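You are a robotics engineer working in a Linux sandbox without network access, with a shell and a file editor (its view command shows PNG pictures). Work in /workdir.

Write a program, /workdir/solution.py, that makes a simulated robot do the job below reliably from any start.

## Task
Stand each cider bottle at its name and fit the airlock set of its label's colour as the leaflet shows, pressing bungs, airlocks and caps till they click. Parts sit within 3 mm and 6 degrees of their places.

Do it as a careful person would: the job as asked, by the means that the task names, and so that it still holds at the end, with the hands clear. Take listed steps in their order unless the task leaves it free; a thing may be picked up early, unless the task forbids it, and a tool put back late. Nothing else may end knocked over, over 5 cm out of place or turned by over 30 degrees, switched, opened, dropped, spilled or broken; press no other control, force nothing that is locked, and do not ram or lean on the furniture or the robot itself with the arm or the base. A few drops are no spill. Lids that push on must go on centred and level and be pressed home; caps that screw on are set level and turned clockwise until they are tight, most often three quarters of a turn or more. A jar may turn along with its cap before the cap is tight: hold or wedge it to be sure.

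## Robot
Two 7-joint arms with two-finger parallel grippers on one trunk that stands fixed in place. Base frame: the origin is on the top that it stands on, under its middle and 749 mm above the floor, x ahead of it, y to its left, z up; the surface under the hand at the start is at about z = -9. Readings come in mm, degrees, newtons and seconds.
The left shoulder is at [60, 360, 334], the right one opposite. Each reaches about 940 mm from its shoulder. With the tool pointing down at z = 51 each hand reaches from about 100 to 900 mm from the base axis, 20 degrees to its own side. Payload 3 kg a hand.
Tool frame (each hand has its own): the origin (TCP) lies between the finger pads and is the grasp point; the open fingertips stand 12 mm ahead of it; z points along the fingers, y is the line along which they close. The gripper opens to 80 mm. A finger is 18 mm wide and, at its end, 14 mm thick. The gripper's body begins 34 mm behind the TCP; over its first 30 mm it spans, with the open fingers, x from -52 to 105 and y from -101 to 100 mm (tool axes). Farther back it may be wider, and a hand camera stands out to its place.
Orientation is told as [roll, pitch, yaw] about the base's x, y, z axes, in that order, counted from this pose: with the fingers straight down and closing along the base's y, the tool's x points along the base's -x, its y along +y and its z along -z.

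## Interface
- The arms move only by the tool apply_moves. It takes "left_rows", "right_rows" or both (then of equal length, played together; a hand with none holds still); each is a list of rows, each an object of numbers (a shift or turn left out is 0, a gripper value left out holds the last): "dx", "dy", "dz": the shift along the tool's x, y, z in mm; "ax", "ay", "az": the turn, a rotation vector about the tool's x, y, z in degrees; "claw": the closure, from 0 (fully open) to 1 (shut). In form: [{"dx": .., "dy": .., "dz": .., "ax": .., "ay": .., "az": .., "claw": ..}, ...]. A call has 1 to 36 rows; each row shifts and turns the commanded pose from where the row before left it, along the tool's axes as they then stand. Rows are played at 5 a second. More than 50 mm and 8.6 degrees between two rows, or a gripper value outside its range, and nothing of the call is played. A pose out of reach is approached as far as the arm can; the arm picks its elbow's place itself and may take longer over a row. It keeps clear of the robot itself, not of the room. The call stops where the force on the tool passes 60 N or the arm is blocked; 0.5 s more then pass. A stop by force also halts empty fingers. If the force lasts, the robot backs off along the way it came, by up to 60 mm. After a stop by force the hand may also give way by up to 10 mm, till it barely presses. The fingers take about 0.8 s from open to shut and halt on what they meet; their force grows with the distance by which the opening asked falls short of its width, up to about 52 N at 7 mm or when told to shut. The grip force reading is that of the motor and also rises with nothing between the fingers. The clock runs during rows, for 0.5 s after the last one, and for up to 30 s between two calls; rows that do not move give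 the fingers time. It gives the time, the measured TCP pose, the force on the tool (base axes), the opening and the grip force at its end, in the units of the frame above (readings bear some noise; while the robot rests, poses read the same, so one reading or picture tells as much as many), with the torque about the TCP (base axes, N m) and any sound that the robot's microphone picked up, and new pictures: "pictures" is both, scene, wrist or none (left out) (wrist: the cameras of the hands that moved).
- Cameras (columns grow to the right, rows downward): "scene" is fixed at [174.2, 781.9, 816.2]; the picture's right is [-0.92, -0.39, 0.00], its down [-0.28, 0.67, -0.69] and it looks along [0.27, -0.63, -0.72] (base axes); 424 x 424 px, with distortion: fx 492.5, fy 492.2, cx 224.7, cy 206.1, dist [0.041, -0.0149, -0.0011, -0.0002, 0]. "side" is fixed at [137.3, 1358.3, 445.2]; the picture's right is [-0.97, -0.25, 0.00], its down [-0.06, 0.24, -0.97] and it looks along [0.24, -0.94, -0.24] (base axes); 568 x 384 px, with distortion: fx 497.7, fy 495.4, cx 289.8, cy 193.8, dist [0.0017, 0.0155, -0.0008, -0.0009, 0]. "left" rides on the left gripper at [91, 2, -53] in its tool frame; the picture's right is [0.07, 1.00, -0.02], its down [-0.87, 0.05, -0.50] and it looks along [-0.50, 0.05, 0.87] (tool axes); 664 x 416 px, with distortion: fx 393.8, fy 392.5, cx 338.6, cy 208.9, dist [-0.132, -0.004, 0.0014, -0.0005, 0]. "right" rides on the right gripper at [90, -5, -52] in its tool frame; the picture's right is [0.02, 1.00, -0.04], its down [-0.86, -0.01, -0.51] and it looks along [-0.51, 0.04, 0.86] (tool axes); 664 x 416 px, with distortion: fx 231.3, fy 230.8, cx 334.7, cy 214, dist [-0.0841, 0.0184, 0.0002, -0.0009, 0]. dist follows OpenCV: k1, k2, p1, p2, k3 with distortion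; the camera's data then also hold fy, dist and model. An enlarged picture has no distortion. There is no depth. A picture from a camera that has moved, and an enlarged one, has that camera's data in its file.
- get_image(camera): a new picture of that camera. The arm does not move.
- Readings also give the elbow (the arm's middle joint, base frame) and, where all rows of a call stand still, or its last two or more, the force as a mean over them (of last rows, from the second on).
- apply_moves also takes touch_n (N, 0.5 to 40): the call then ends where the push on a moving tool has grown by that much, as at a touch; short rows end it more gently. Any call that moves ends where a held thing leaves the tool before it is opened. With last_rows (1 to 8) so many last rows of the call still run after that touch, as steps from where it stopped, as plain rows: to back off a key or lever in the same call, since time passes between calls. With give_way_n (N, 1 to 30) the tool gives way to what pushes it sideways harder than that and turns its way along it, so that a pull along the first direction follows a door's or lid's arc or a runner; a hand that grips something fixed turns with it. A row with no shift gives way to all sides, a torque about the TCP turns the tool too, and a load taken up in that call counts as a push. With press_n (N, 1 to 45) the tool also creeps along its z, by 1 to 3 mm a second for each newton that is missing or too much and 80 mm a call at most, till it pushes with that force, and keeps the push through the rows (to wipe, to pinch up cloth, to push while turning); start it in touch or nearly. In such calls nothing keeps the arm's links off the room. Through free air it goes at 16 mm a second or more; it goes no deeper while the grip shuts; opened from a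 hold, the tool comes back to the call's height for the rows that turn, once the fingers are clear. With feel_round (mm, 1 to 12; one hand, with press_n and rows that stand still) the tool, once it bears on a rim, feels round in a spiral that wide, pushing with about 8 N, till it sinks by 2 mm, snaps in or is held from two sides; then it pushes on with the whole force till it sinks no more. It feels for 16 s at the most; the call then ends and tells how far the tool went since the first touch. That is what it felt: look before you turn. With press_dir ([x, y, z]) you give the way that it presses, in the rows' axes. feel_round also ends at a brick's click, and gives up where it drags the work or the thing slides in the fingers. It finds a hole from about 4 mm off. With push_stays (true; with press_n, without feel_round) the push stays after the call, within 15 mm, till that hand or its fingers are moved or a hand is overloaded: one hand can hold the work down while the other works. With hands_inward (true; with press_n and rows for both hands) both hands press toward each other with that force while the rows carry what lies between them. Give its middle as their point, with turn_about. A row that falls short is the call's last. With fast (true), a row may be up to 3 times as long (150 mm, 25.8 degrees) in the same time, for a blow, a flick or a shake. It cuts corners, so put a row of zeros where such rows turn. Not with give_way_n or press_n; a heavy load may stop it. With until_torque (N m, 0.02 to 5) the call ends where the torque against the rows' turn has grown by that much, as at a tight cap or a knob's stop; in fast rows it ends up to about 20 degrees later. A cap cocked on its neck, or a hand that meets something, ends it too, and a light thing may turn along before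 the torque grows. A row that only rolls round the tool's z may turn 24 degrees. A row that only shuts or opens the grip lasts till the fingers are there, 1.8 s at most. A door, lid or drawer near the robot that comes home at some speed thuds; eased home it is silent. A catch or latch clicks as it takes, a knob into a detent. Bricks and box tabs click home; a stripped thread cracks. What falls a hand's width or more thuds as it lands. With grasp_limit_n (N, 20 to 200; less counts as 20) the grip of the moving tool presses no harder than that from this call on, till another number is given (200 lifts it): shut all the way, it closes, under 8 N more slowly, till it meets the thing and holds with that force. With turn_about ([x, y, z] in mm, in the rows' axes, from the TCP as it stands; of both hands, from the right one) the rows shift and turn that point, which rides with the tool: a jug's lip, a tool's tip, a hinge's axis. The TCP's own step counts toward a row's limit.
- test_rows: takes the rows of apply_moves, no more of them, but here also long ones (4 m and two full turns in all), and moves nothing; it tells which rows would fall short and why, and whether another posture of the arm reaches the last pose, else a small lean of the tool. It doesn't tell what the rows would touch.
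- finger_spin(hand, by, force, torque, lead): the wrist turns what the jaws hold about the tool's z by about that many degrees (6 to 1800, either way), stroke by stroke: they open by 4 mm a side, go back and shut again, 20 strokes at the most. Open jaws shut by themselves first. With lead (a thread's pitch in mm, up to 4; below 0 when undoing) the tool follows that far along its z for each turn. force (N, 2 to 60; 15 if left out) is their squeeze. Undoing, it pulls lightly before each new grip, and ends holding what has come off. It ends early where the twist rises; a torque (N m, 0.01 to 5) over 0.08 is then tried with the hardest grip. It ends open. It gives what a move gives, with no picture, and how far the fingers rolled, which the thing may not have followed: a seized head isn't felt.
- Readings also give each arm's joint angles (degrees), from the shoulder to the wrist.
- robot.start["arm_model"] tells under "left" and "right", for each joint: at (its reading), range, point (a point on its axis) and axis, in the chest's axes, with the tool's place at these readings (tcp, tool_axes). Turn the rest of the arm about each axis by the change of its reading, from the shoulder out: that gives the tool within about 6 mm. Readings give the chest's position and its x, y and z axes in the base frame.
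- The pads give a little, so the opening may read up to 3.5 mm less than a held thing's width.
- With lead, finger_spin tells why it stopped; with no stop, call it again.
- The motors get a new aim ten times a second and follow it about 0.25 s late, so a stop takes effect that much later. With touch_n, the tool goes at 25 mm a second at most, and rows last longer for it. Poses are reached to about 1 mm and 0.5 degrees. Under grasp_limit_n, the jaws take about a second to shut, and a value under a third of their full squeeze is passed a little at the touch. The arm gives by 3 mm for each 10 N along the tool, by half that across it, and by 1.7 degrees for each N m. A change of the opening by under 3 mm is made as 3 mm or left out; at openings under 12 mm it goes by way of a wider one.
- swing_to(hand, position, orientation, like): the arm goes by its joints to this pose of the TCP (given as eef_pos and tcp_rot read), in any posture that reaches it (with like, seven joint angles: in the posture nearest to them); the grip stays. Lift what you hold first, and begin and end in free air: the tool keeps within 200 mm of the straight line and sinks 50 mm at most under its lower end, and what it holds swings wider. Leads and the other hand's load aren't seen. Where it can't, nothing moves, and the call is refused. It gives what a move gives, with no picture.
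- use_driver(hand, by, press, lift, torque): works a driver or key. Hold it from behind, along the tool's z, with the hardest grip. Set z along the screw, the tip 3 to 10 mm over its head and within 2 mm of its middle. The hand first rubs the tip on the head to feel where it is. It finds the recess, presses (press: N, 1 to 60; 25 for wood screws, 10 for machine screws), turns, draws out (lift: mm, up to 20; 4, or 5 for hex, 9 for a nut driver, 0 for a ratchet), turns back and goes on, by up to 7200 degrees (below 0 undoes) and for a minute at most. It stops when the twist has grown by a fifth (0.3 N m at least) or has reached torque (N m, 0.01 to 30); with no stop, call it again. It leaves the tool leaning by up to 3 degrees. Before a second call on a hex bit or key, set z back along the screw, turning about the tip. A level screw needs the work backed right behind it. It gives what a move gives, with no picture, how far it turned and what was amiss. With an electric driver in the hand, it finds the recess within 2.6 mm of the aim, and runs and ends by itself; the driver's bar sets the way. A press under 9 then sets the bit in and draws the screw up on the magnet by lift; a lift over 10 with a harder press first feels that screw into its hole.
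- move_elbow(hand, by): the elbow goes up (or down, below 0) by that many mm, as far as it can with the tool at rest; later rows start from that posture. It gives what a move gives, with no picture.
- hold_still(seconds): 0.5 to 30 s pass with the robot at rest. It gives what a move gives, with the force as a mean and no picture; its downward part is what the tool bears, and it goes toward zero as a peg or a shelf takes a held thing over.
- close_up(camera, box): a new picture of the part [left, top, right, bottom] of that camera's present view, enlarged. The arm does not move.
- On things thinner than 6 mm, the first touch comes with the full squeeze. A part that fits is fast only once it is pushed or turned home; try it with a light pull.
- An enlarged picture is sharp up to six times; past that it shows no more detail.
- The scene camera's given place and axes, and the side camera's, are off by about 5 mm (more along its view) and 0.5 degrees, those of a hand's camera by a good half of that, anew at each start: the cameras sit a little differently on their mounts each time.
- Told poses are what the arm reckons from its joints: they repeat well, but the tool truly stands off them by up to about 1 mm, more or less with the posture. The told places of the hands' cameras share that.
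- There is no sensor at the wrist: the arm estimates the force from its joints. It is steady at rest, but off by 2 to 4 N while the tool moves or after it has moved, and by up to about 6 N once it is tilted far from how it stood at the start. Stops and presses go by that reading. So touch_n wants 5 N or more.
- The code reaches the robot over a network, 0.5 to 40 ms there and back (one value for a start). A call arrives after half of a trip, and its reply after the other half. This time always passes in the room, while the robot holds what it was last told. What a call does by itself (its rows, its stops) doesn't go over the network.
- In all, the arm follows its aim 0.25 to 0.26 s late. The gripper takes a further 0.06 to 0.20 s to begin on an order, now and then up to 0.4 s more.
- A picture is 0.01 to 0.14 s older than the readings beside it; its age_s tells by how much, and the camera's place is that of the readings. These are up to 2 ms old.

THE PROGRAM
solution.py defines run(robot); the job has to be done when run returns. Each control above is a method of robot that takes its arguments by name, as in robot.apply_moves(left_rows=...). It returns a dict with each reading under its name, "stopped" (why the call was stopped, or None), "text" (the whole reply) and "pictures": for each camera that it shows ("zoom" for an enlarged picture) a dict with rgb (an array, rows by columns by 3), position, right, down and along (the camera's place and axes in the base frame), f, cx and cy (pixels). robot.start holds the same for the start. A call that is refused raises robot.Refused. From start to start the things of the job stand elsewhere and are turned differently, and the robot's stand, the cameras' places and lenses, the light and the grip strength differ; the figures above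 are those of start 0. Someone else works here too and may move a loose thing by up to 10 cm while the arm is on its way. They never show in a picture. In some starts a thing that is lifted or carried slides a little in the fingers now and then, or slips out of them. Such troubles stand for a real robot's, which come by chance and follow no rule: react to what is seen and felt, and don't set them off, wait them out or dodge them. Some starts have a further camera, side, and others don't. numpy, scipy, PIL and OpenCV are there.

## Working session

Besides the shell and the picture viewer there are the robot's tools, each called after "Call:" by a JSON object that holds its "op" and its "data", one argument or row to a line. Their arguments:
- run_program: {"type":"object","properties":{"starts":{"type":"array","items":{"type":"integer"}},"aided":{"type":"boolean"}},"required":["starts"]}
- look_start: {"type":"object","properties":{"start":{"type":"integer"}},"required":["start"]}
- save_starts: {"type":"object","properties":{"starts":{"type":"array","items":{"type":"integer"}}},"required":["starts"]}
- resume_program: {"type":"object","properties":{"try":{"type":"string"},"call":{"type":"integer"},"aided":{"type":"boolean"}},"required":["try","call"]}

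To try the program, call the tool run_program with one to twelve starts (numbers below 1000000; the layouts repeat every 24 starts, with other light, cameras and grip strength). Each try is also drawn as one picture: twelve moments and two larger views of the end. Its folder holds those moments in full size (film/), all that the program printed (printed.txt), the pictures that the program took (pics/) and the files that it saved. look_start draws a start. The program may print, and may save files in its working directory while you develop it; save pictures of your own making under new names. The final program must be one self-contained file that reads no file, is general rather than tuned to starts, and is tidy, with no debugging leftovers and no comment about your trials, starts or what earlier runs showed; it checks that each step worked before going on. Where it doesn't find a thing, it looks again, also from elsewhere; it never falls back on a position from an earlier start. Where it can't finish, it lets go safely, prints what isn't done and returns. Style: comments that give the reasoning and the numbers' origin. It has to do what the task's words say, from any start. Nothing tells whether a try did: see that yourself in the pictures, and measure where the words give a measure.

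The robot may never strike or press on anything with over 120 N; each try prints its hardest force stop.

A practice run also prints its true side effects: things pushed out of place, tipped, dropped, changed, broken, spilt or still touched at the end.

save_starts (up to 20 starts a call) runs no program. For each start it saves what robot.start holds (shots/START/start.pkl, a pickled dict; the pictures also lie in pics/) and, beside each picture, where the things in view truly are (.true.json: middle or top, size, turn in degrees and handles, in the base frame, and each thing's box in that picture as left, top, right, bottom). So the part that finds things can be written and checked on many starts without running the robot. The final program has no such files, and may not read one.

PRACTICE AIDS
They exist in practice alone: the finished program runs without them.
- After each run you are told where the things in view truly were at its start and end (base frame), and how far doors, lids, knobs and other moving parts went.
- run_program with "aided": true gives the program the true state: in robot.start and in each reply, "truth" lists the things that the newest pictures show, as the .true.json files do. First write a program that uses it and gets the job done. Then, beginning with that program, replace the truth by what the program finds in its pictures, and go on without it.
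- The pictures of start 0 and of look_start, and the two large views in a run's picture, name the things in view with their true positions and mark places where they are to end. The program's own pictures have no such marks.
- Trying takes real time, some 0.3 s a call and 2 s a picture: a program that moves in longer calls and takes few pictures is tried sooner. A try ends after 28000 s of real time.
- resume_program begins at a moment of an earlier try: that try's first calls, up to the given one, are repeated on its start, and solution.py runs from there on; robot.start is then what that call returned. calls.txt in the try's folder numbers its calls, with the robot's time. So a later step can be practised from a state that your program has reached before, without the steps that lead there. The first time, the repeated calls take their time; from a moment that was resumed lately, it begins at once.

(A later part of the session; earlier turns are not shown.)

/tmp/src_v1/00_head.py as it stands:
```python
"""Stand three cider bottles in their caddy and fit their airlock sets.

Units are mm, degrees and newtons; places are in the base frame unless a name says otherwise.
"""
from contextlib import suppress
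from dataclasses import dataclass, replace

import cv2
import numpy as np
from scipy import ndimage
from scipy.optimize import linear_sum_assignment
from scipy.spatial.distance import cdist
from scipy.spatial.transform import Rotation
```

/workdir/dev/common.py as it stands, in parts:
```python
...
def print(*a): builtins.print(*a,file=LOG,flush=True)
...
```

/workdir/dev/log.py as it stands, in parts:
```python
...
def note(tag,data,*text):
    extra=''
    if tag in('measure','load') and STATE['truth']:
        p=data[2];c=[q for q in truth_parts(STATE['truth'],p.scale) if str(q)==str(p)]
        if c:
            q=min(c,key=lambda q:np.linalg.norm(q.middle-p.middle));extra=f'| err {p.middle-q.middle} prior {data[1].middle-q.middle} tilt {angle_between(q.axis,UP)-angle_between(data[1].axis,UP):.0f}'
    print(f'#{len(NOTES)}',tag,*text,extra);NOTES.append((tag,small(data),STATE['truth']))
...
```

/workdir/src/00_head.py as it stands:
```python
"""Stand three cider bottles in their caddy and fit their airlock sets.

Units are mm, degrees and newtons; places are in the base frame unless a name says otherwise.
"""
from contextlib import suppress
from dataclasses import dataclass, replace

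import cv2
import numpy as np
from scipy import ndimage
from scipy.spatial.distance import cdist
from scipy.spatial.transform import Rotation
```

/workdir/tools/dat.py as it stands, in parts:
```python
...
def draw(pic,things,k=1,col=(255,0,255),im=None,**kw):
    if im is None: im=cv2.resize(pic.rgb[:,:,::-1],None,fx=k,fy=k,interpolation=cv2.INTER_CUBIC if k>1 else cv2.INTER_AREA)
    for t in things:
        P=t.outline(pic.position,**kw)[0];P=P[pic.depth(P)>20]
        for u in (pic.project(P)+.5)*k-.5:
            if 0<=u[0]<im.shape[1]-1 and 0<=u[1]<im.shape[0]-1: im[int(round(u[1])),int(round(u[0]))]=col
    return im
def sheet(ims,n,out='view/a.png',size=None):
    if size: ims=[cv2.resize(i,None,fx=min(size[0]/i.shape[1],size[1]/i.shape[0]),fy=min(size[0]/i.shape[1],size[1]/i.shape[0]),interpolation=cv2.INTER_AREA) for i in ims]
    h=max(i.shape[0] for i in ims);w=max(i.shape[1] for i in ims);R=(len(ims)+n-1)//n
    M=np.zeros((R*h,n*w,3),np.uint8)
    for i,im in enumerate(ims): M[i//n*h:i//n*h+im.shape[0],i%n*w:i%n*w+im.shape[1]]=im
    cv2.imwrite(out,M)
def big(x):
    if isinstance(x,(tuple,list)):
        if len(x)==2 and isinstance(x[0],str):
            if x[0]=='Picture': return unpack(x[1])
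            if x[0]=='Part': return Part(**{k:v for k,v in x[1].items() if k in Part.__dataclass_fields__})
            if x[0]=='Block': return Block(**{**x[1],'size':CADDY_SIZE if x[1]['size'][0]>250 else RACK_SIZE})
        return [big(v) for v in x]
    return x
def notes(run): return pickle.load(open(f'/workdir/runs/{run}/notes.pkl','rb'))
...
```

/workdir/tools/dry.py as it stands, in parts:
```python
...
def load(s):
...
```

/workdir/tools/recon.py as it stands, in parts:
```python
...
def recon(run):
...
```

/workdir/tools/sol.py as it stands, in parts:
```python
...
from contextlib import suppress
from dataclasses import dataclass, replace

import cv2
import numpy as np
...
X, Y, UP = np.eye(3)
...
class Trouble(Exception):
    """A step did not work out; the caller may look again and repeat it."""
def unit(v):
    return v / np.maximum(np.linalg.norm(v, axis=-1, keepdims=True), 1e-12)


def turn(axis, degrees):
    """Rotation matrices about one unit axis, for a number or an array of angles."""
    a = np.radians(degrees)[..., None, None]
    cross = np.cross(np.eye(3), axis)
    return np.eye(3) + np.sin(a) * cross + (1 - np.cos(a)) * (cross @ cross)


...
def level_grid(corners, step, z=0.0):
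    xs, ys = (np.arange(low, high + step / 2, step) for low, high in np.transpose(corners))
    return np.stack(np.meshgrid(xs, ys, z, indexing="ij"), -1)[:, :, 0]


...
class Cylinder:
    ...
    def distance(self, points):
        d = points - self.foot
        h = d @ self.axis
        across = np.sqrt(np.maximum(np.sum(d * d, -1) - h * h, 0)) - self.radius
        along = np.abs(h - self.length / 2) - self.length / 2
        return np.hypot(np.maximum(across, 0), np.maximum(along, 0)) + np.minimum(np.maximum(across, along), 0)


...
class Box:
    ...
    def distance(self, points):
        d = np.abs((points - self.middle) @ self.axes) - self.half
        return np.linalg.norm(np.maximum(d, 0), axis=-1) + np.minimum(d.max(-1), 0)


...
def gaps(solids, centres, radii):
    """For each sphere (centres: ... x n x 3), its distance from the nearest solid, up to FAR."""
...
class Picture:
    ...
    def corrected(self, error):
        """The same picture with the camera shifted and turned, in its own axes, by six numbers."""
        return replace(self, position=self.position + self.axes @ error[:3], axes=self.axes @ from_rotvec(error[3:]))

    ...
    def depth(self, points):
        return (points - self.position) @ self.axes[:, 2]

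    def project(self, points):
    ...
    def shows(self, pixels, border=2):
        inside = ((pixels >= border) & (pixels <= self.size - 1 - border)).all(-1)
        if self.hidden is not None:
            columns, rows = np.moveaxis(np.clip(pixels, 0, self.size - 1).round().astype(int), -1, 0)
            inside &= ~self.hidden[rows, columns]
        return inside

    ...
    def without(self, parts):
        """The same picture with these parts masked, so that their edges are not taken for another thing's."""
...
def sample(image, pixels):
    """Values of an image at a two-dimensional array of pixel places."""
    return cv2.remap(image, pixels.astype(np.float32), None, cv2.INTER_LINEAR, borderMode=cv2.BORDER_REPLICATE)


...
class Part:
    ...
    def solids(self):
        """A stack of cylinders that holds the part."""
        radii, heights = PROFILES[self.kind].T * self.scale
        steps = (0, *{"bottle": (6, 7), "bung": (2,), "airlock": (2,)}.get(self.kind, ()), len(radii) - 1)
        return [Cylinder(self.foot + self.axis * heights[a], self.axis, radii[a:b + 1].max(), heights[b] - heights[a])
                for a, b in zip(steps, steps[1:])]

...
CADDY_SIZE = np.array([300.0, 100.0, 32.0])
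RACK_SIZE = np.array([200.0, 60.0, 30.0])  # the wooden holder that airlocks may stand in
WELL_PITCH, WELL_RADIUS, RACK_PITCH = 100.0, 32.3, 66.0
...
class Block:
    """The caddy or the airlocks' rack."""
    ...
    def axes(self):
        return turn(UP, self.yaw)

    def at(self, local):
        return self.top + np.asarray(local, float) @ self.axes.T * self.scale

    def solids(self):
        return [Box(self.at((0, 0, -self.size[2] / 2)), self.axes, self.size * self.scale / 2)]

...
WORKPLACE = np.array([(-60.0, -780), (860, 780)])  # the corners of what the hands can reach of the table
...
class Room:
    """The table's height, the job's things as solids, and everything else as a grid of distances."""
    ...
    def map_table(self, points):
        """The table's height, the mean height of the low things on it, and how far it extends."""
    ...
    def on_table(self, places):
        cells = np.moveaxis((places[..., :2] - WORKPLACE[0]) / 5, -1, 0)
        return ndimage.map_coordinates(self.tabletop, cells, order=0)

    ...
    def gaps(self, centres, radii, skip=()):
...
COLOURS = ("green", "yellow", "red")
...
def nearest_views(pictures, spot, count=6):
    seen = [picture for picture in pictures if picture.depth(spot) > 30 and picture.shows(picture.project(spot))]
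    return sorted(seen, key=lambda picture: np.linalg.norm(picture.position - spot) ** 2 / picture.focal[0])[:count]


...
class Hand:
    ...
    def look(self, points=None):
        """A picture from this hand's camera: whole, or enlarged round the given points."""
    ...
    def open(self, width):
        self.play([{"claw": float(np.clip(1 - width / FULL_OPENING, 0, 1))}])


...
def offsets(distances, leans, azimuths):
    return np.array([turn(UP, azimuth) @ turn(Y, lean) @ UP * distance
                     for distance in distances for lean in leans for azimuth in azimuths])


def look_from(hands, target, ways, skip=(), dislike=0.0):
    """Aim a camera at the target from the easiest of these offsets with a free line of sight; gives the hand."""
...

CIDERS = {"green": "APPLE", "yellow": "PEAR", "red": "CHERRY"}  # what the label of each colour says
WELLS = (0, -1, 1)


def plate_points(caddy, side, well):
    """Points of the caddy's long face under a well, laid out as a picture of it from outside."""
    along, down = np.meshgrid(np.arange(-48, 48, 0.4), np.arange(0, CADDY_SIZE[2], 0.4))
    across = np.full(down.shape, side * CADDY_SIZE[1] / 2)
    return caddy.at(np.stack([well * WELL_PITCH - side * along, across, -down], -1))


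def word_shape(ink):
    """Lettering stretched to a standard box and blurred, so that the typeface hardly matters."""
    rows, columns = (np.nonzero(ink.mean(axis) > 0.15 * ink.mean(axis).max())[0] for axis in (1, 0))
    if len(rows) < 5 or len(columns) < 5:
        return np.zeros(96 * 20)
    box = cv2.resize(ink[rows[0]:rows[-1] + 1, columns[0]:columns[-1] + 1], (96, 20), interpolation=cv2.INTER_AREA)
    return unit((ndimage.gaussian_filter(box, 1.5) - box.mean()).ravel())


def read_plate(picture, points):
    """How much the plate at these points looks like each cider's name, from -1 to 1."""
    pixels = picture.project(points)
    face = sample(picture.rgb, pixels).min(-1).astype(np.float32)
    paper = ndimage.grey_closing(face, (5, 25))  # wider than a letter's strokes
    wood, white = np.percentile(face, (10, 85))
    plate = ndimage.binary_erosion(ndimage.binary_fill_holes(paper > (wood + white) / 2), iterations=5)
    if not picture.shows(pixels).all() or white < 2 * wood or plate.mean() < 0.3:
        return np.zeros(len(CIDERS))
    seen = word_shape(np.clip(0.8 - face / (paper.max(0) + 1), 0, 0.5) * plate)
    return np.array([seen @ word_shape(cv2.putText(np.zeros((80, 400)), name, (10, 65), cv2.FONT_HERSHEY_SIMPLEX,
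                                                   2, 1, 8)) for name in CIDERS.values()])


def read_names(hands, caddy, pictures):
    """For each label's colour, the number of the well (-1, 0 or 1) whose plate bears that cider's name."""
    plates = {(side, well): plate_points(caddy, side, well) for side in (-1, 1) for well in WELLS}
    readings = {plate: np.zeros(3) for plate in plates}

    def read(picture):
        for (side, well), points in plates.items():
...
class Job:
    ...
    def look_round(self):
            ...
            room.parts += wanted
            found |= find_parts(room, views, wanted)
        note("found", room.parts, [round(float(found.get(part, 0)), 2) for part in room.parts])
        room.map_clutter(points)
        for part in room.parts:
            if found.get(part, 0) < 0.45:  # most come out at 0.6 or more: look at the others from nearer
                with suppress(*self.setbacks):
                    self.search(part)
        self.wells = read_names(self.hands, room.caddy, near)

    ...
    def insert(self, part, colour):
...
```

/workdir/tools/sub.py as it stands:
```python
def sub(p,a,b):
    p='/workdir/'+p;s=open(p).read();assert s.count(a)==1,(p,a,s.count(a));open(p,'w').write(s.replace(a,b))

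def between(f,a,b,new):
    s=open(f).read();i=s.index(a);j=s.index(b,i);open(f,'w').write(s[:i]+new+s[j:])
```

View /workdir/view/a.png

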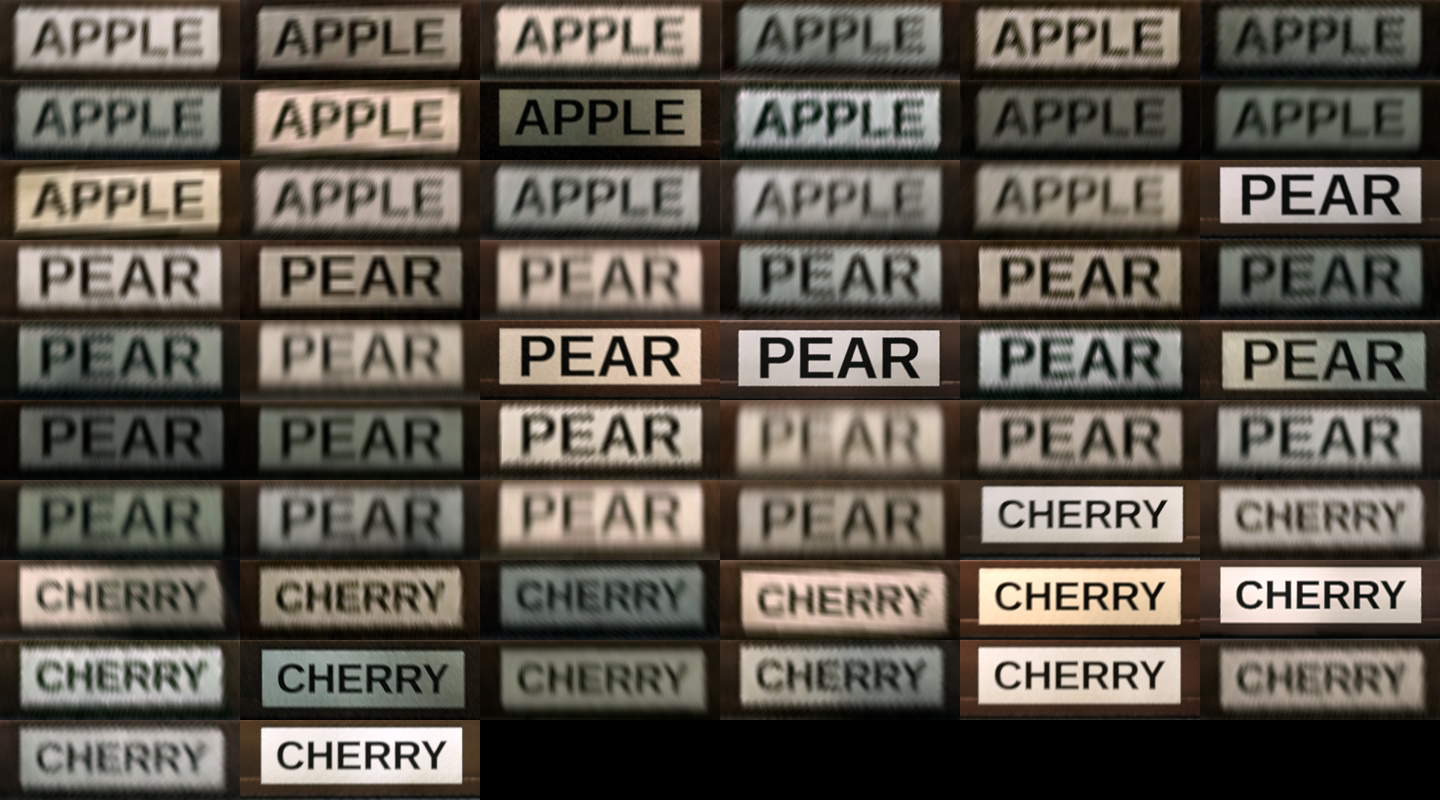

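```bash
cd /workdir && cat > /tmp/t8.py <<'E'
import sys;sys.path.insert(0,'tools')
from dat import *
D=pickle.load(open('data/plates.pkl','rb'))
LETTERING = {"APPLE": (68, 14.4), "PEAR": (64, 16.8), "CHERRY": (68, 11.6)}
def lettering(name,font=0,th=8):
    ink = cv2.putText(np.zeros((80, 400), np.float32), name, (10, 65), font, 2, 1, th)
    x, y, w, h = cv2.boundingRect((ink > 0).astype(np.uint8))
    width, height = (round(v / 0.4) for v in LETTERING[name])
    ink = cv2.resize(ink[y:y + h, x:x + w], (width, height), interpolation=cv2.INTER_AREA)
    out=np.zeros((46,180),np.float32);a,b=(46-height)//2,(180-width)//2;out[a:a+height,b:b+width]=ink
    return out
def rp(im,m,T,s1,s2):
    m=ndimage.binary_erosion(m,iterations=3,border_value=1).astype(np.float32)
    face=np.log(im.mean(-1)+10).astype(np.float32)
    inner=np.zeros_like(m);inner[10:62,26:214]=1;m=m*inner
    def detail(a,m):
        g=lambda v,s:ndimage.gaussian_filter(v,s)
        return (g(a*m,s1)/(g(m,s1)+1e-6)-g(a*m,s2)/(g(m,s2)+1e-6))*m
    f=detail(-face,m)[5:67,22:218];mm=m[5:67,22:218];out=[]
    for t in T:
        t=detail(t,np.ones_like(t));c=lambda a,b:cv2.matchTemplate(a,b,cv2.TM_CCORR)
        out.append((c(f,t)/np.sqrt((c(f*f,np.ones_like(t))+1)*(c(mm,t*t)+1))).max())
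    return np.array(out),m.sum()/inner.sum()
lab={}
for d in D:
    k=(d['run'],d['side'],d['well'])
    if d['old'].max()>lab.get(k,(0.5,))[0]: lab[k]=(d['old'].max(),d['old'].argmax())
lab['031_start2',1,0]=(1,1);lab['031_start2',1,1]=(1,0)
sides={k[:2] for k in lab}
for font,th,s1,s2 in((0,8,1.5,(1.5,10)),(0,7,2,(2,12)),(2,6,2,(2,12)),(0,7,2.5,(2.5,16))):
    T=[lettering(n,font,th) for n in CIDERS.values()];R=[];blank=[];half=[]
    for d in D:
        k=(d['run'],d['side'],d['well']);v,fr=rp(d['im'],d['m'],T,s1,s2)
        if fr<.4: continue
        if k in lab:
            j=lab[k][1];R.append((v[j],np.delete(v,j).max(),fr,d['px'],d['old'][j]-np.delete(d['old'],j).max()))
            if fr>.95:
                for sl in(slice(0,130),slice(110,None)):
                    m=d['m'].copy();m[:,sl]=0;v,_=rp(d['im'],m,T,s1,s2);half.append((v[j],np.delete(v,j).max()))
        elif k[:2] not in sides: blank.append(np.sort(v)[::-1][:2])
    R=np.array(R);half=np.array(half);blank=np.array(blank)
    print(font,th,s1,s2,len(R),'right',np.percentile(R[:,0],(0,5,25,50)),'wrong',np.percentile(R[:,1],(50,95,100)),'margin',np.percentile(R[:,0]-R[:,1],(0,5,25,50)),'old',np.percentile(R[:,4],(0,5,25,50)),'\n  half',np.percentile(half[:,0]-half[:,1],(0,5,25,50)),half[:,1].max().round(2),'blank',blank[:,0].max().round(2),(blank[:,0]-blank[:,1]).max().round(2))
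cv2.imwrite('view/a.png',np.hstack(T)*255)
E
python3 /tmp/t8.py
```

```text
0 8 1.5 (1.5, 10) 184 right [0.06 0.14 0.73 0.77] wrong [0.25 0.34 0.43] margin [-0.15 -0.04  0.49  0.51] old [-0.4  -0.01  0.09  0.5 ] 
  half [-0.43 -0.02  0.4   0.47] 0.57 blank 0.31 0.16
0 7 2 (2, 12) 184 right [0.04 0.15 0.76 0.8 ] wrong [0.26 0.36 0.5 ] margin [-0.17 -0.04  0.5   0.53] old [-0.4  -0.01  0.09  0.5 ] 
  half [-0.39 -0.01  0.42  0.49] 0.59 blank 0.34 0.19
2 6 2 (2, 12) 184 right [0.05 0.15 0.83 0.85] wrong [0.28 0.32 0.58] margin [-0.43 -0.06  0.54  0.56] old [-0.4  -0.01  0.09  0.5 ] 
  half [-0.31 -0.06  0.44  0.48] 0.56 blank 0.34 0.21
0 7 2.5 (2.5, 16) 184 right [0.03 0.16 0.78 0.82] wrong [0.27 0.38 0.54] margin [-0.29 -0.04  0.5   0.53] old [-0.4  -0.01  0.09  0.5 ] 
  half [-0.36 -0.02  0.41  0.48] 0.62 blank 0.36 0.21[ WARN:0@33.012] global loadsave.cpp:1063 imwrite_ Unsupported depth image for selected encoder is fallbacked to CV_8U.
```

```bash
cd /workdir && sed -i '/^for font,th/,$d' /tmp/t8.py && cat >> /tmp/t8.py <<'E'
T=[lettering(n,2,6) for n in CIDERS.values()];ims=[]
for d in D:
    k=(d['run'],d['side'],d['well']);v,fr=rp(d['im'],d['m'],T,2,(2,12))
    if fr>.4 and k in lab and v[lab[k][1]]<.7:
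        im=d['im'][:,:,::-1].copy();im[~d['m']]=(0,0,150);im=np.vstack([im,np.zeros((34,240,3),np.uint8)])
        cv2.putText(im,f"{d['run']} {d['t']} f{d['f']:.2f}",(2,93),0,.4,(255,255,255));cv2.putText(im,f"{lab[k][1]} {v} px{d['px']:.0f}",(2,108),0,.4,(255,255,255));ims.append(im)
print(len(ims));sheet(ims,5)
E
python3 /tmp/t8.py
```

```text
17
```

View /workdir/view/a.png

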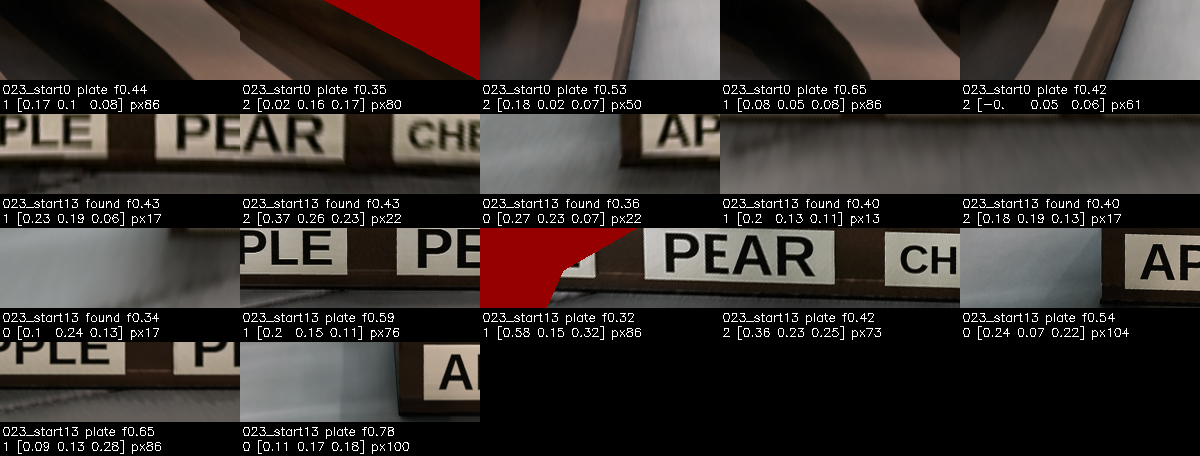

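```bash
cd /workdir && python3 - <<'E'
import sys;sys.path.insert(0,'tools')
from sub import sub,between
f='src/65_survey.py'
s=open(f).read()
s=s[:s.index('CIDERS = {')]+'''CIDERS = {"green": "APPLE", "yellow": "PEAR", "red": "CHERRY"}  # what the label of each colour says
WELLS = (0, -1, 1)
# Width and height of each name on the caddy's plates, whose middles lie 14.4 mm under its top edge.
LETTERING = {"APPLE": (68, 14.4), "PEAR": (64, 16.8), "CHERRY": (68, 12)}
PLATE_PIXEL = 0.4


def plate_points(caddy, side, well):
    """Points of the caddy's long face under a well, laid out as a picture of it from outside."""
    along, down = np.meshgrid(np.arange(-39, 39, PLATE_PIXEL), np.arange(2, 27, PLATE_PIXEL))
    across = np.full(down.shape, side * CADDY_SIZE[1] / 2)
    return caddy.at(np.stack([well * WELL_PITCH - side * along, across, -down], -1))


def strokes(ink, seen):
    """The seen part of some lettering, blurred so that the typeface hardly matters, and rid of shadows."""
    fine, coarse = (ndimage.gaussian_filter(ink * seen, width) / (ndimage.gaussian_filter(seen, width) + 1e-6)
                    for width in (2, (2, 12)))
    return (fine - coarse) * seen


def printed(name):
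    ink = cv2.putText(np.zeros((80, 400), np.uint8), name, (10, 65), cv2.FONT_HERSHEY_DUPLEX, 2, 1, 6)
    x, y, width, height = cv2.boundingRect(ink)
    size = [round(length / PLATE_PIXEL) for length in LETTERING[name]]
    ink = cv2.resize(1.0 * ink[y:y + height, x:x + width], size, interpolation=cv2.INTER_AREA)
    ink = np.pad(ink, [2 * [23 - size[1] // 2], 2 * [90 - size[0] // 2]])  # 3 mm less all round than is sampled
    return strokes(ink, np.ones_like(ink))


def read_plate(picture, points):
    """The colour of the label whose name stands at these points, if half of it can be seen; else None."""
    def correlate(image, pattern):
        return cv2.matchTemplate(image.astype(np.float32), pattern.astype(np.float32), cv2.TM_CCORR)

    pixels = picture.project(points)
    seen = 1.0 * ndimage.binary_erosion(picture.shows(pixels), iterations=4)
    face = strokes(-np.log(sample(picture.rgb, pixels).mean(-1) + 10), seen)
    for colour, name in CIDERS.items():
        word = printed(name)
        scale = np.sqrt((correlate(face ** 2, np.ones_like(word)) + 1) * (correlate(seen, word ** 2) + 1))
        if seen.mean() > 0.35 and np.max(correlate(face, word) / scale) > 0.65:  # 0.85 if right, 0.3 if wrong
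            return colour
    return None


def read_names(hands, pictures):
    """For each label's colour, the number of the well (-1, 0 or 1) whose plate bears that cider's name."""
    room, caddy = hands[0].room, hands[0].room.caddy
    names = {-1: {}, 1: {}}  # only one of the long sides has plates

    def read(picture, side):
        outward, middle = caddy.axes[:, 1] * side, caddy.at(side * CADDY_SIZE * Y / 2)
        if unit(picture.position - middle) @ outward > 0.15:
            picture = picture.without([part for part in room.parts if (part.middle - middle) @ outward > 0])
            for well in WELLS:
                if colour := read_plate(picture, plate_points(caddy, side, well)):
                    names[side][colour] = well

    for picture, side in product(pictures, names):
        read(picture, side)
    for whim, well, side in product((1, 5, 9), WELLS, names):  # later looks are from ever less obvious places
        if len(names[side]) < 2 and well not in names[side].values() and not names[-side]:
            points = plate_points(caddy, side, well).reshape(-1, 3)
            ways = offsets((210, 330), (20, 35, 50), caddy.yaw + 90 * side + np.arange(-60, 61, 20))
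            dislike = 12 * (1 - unit(ways) @ caddy.axes[:, 1] * side) + hands[0].random.uniform(0, whim, len(ways))
            with suppress(Trouble):
                read(look_from(hands, points.mean(0), ways, [caddy], dislike).look(2 * points - points.mean(0)), side)
            note("plates", None, side, well, names)
    wells = max(names.values(), key=len)
    if len(set(wells.values())) < 2:  # two names settle the third, which saves a look where there is no room for it
        raise Trouble("the names on the caddy cannot be read")
    return {colour: wells.get(colour, -sum(wells.values())) for colour in COLOURS}
'''
open(f,'w').write(s)
sub('src/00_head.py','from dataclasses import dataclass, replace\n','from dataclasses import dataclass, replace\nfrom itertools import product\n')
sub('src/80_job.py','read_names(self.hands, room.caddy, near)','read_names(self.hands, near)')
E
python3 tools/build.py; cat > /tmp/t9.py <<'E'
import sys,glob,os;sys.path.insert(0,'tools')
from dat import *
import sol
for r in sorted(glob.glob('runs/023_*')+glob.glob('runs/03*')):
    r=os.path.basename(r);N=notes(r);out=[]
    for i,(t,x,tr) in enumerate(N):
        if t=='calibrated': caddy,errors,near=big(x);near=[p.corrected(errors[n]) for n,p in near];res={};out.append(res)
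        pics=[]
        if t=='found': parts=big(x);pics=near
        if t=='plate': pics=[big(x)[0]]
        for p in pics:
            for side in(-1,1):
                outward, middle = caddy.axes[:, 1] * side, caddy.at(side * CADDY_SIZE * Y / 2)
                if unit(p.position - middle) @ outward > 0.15:
                    q = p.without([part for part in parts if (part.middle - middle) @ outward > 0])
                    for well in WELLS:
                        c=read_plate(q,plate_points(caddy,side,well))
                        if c: res[side,well]=res.get((side,well),'')+c[0]
    print(r,' || '.join(' '.join(f'{k[0]},{k[1]}:{v}' for k,v in sorted(o.items())) for o in out))
E
python3 /tmp/t9.py
```

```text
023_start0  || 1,-1:rr 1,0:y
023_start1 1,-1:rr 1,0:yy 1,1:gg
023_start10 1,-1:rr 1,0:yy 1,1:gg
023_start11 1,-1:rr 1,0:yy 1,1:gg
023_start12 1,-1:rr 1,0:yy 1,1:gg
023_start13  || 1,-1:rr 1,0:yy 1,1:gg
023_start14 -1,-1:gg -1,0:yy -1,1:rr
023_start15 -1,-1:g -1,0:yy -1,1:rr
023_start23 1,-1:rrr 1,0:yy 1,1:gg
023_start3 1,-1:rr 1,0:yy 1,1:gg
023_start6 -1,-1:g -1,0:yy -1,1:rr
023_start8 1,-1:rr 1,0:yy 1,1:gg
030_start10 1,-1:rr 1,0:yy 1,1:gg
030_start16 1,-1:rr 1,0:yy 1,1:gg
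030_start17 1,-1:r 1,0:y
030_start18 1,-1:r 1,0:y 1,1:g
030_start19 -1,-1:g -1,0:yy -1,1:rr
030_start20  || -1,-1:gg -1,0:yy -1,1:rr
030_start21 1,-1:rr 1,0:yy 1,1:gg
030_start22 1,-1:rr 1,0:yy 1,1:gg
031_start17 1,0:y 1,1:g
031_start18 1,-1:r 1,0:y 1,1:g
031_start2  || 1,-1:r 1,0:yy 1,1:gg || 1,-1:rr 1,0:yy 1,1:gg
031_start20 -1,-1:g -1,0:yy -1,1:rr
031_start22 1,-1:rr 1,0:yy 1,1:gg
031_start5 1,-1:rr 1,0:yy 1,1:gg
031_start7 1,-1:rr 1,0:yy 1,1:gg
031_start9 1,-1:rrr 1,0:yy 1,1:gg
```

```bash
cd /workdir && cat > /tmp/t10.py <<'E'
import sys;sys.path.insert(0,'tools')
from recon import *
room,L,R,views,N=recon('031_start22')
print(room.rack,[t for t in N[0][2] if 'rack' in t['name'] or 'holder' in t['name']])
rel=cv2.applyColorMap(np.uint8(np.nan_to_num((room.relief+10)*4,nan=0).clip(0,255)),cv2.COLORMAP_TURBO)[::-1,::-1];rel=cv2.resize(rel,None,fx=2,fy=2,interpolation=0)
sheet([rel]+[draw(v,[room.rack]) for v in nearest_views(views,np.array([450,-150,0.]),3)],2)
E
python3 /tmp/t10.py; grep rack runs/03[01]_start22/log.txt
```

```text
Block(size=array([200.,  60.,  30.]), top=array([620.12, 179.03,  19.08]), yaw=np.float64(114.56650364794595), scale=np.float64(0.9518749861011117)) []
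runs/030_start22/log.txt:#3 rack Block(size=array([200.,  60.,  30.]), top=array([ 462.7, -196. ,   18.9]), yaw=np.float64(49.95469497789106), scale=np.float64(0.9517895351781386)) 1.0 
runs/031_start22/log.txt:#3 rack Block(size=array([200.,  60.,  30.]), top=array([629. , 157.3,  19.2]), yaw=np.float64(121.66947808539764), scale=np.float64(0.9518749861011117)) 0.38 
```

View /workdir/view/a.png

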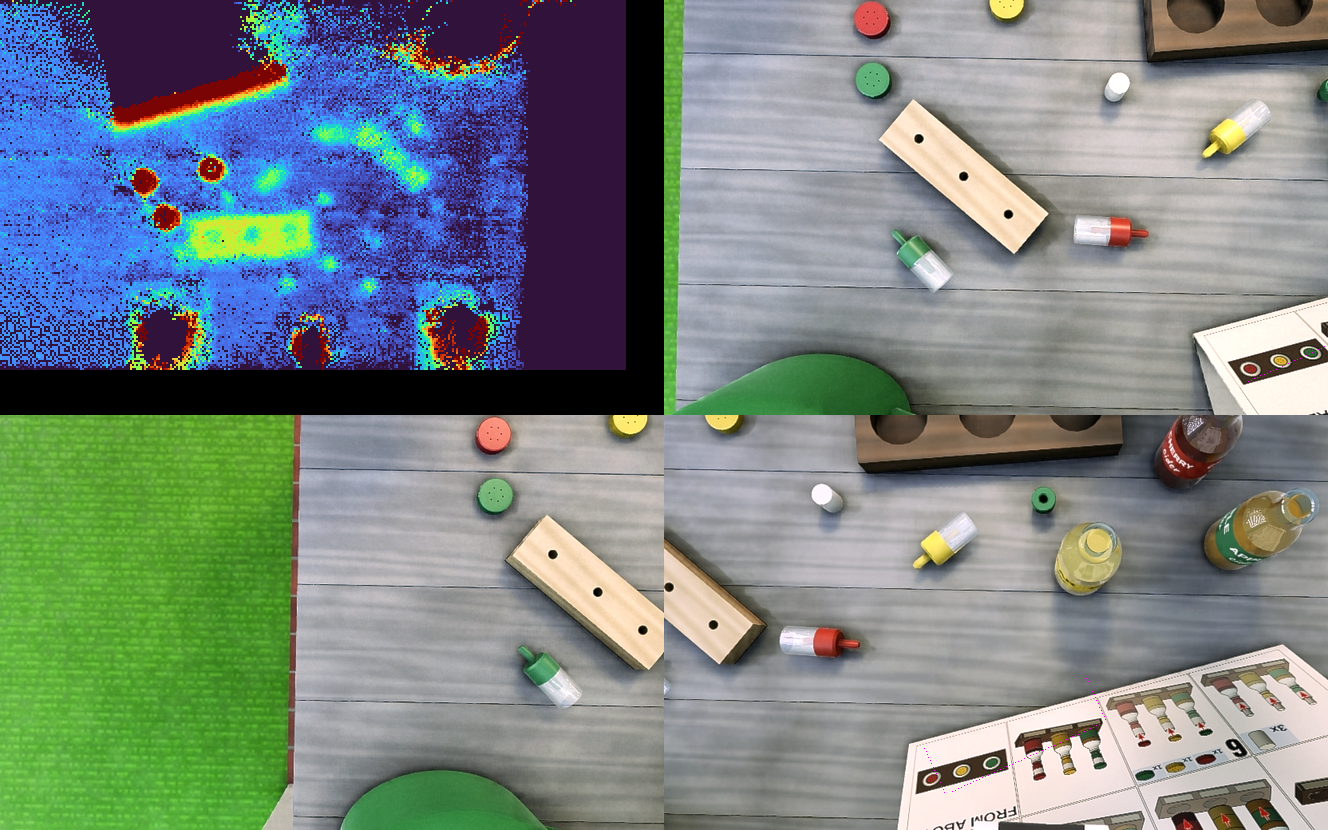

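```bash
cd /workdir && cat > /tmp/t11.py <<'E'
import sys,glob,os;sys.path.insert(0,'tools')
from dat import *
def overlay(pictures, grid, measure):
    total, weight = np.zeros((2,) + grid.shape[:2])
    for picture in pictures:
        pixels = picture.project(grid)
        seen = picture.shows(pixels) * (picture.depth(grid) > 30) * unit(picture.position - grid)[..., 2] ** 6
        total += measure(sample(picture.rgb, pixels)) * seen
        weight += seen
    return total / (weight + 0.01)
def woody(rgb):
    r, g, b = np.moveaxis(rgb.astype(np.float32), -1, 0)
    return np.clip(np.minimum(r-b,4*(r-g))/0.2/(np.maximum(r,g)+20)-.15,0,1)
ims=[]
for r in sorted(glob.glob('runs/023_*')+glob.glob('runs/03*')):
    r=os.path.basename(r);N=notes(r);d={t:x for t,x,tr in N}
    points,views=big(d['survey']);points=points.astype(float);caddy,errors,near=big(d['calibrated'])
    room=Room();room.map_table(points);room.table=caddy.at(-CADDY_SIZE*UP)[2];views=[p.corrected(errors[n]) for n,p in views]
    import re;m=re.findall(r'rack Block.*?top=array\((.*?)\)',open(f'runs/{r}/log.txt').read())[-1];rack=np.array(eval(m)) if r!='031_start22' else np.array([462,-196,19])
    out=r
    for size,true in((CADDY_SIZE,caddy.top),(RACK_SIZE,rack)):
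        scale=caddy.scale
        grid = level_grid(WORKPLACE, 5, room.table + size[2]*scale)
        raised = np.nan_to_num(1.5 - np.abs(room.relief - size[2]) / 10, nan=-0.5).clip(-0.5, 1)
        wood=overlay(views,grid,woody)*room.on_table(grid)
        for w in(0,.5):
            f=(1-w)*raised+w*(1.5*wood-.5)
            f[gaps(room.stand + (caddy.solids() if size is RACK_SIZE else []), grid-15*UP, 0.0) < 5] = -0.5
            yaws = np.arange(0, 180, 4.0);around = level_grid([(-180, -180), (180, 180)], 5)
            outsides = [Box(np.zeros(3), turn(UP, yaw), size * scale / 2).distance(around) for yaw in yaws]
            S=np.array([cv2.filter2D(f, -1, (o < 0) - 0.5 * ((o > 5) & (o < 20))) for o in outsides]).max(0)
            dd=np.linalg.norm(grid[...,:2]-true[:2],axis=-1);out+=f' | {S[dd<25].max():.0f} vs {S[dd>130].max():.0f} off {dd.ravel()[S.argmax()]:.0f}'
    print(out);ims.append(cv2.cvtColor(np.uint8((f+.5)*170)[::-1,::-1],cv2.COLOR_GRAY2BGR))
sheet(ims,5)
E
python3 /tmp/t11.py
```

```text
023_start0 | 764 vs 293 off 9 | 896 vs 339 off 4 | 433 vs 94 off 4 | 339 vs 97 off 1
023_start1 | 984 vs 432 off 3 | 1049 vs 363 off 3 | 409 vs 95 off 6 | 266 vs 115 off 4
023_start10 | 741 vs 325 off 12 | 895 vs 416 off 2 | 334 vs 115 off 11 | 347 vs 56 off 4
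023_start11 | 776 vs 232 off 5 | 877 vs 287 off 1 | 194 vs 66 off 1 | 242 vs 73 off 1
023_start12 | 730 vs 377 off 2 | 892 vs 320 off 2 | 324 vs 75 off 6 | 335 vs 45 off 2
023_start13 | 927 vs 319 off 3 | 1008 vs 371 off 3 | 395 vs 55 off 3 | 355 vs 83 off 3
023_start14 | 929 vs 410 off 5 | 1007 vs 458 off 2 | 449 vs 71 off 3 | 396 vs 115 off 5
023_start15 | 699 vs 209 off 5 | 827 vs 257 off 0 | 136 vs 59 off 6 | 16 vs 109 off 698
023_start23 | 780 vs 345 off 7 | 947 vs 497 off 0 | 113 vs 94 off 4 | 11 vs 116 off 620
023_start3 | 900 vs 320 off 5 | 955 vs 356 off 3 | 439 vs 110 off 3 | 390 vs 112 off 3
023_start6 | 479 vs 220 off 4 | 771 vs 217 off 2 | 336 vs 70 off 11 | 303 vs 100 off 1
023_start8 | 758 vs 303 off 3 | 918 vs 389 off 3 | 162 vs 87 off 10 | 40 vs 106 off 997
030_start10 | 761 vs 396 off 12 | 899 vs 449 off 2 | 315 vs 99 off 11 | 335 vs 45 off 4
030_start16 | 842 vs 346 off 4 | 971 vs 355 off 4 | 452 vs 155 off 6 | 417 vs 127 off 2
030_start17 | 402 vs 92 off 7 | 701 vs 227 off 2 | 253 vs 54 off 2 | 286 vs 65 off 3
030_start18 | 1103 vs 405 off 5 | 1087 vs 414 off 6 | 457 vs 77 off 6 | 389 vs 121 off 2
030_start19 | 742 vs 209 off 4 | 944 vs 371 off 4 | 397 vs 35 off 5 | 323 vs 63 off 2
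030_start20 | 886 vs 314 off 8 | 891 vs 307 off 1 | 431 vs 95 off 5 | 394 vs 54 off 2
030_start21 | 1073 vs 438 off 5 | 1097 vs 432 off 0 | 470 vs 70 off 9 | 374 vs 25 off 2
030_start22 | 578 vs 161 off 8 | 814 vs 298 off 3 | 71 vs 58 off 8 | 223 vs 66 off 3
031_start17 | 421 vs 96 off 2 | 712 vs 231 off 2 | 238 vs 85 off 3 | 281 vs 75 off 3
031_start18 | 1120 vs 437 off 5 | 1091 vs 423 off 6 | 450 vs 117 off 6 | 380 vs 120 off 2
031_start2 | 716 vs 320 off 10 | 829 vs 415 off 2 | 275 vs 64 off 1 | 65 vs 101 off 693
031_start20 | 785 vs 213 off 1 | 884 vs 286 off 1 | 421 vs 76 off 3 | 391 vs 30 off 2
031_start22 | 689 vs 233 off 8 | 868 vs 334 off 3 | 30 vs 59 off 389 | 200 vs 68 off 2
031_start5 | 644 vs 154 off 1 | 895 vs 307 off 1 | 351 vs 64 off 4 | 390 vs 138 off 1
031_start7 | 859 vs 390 off 6 | 930 vs 398 off 1 | 353 vs 91 off 10 | 327 vs 127 off 3
031_start9 | 746 vs 392 off 4 | 895 vs 455 off 4 | 350 vs 100 off 3 | 351 vs 49 off 3
```

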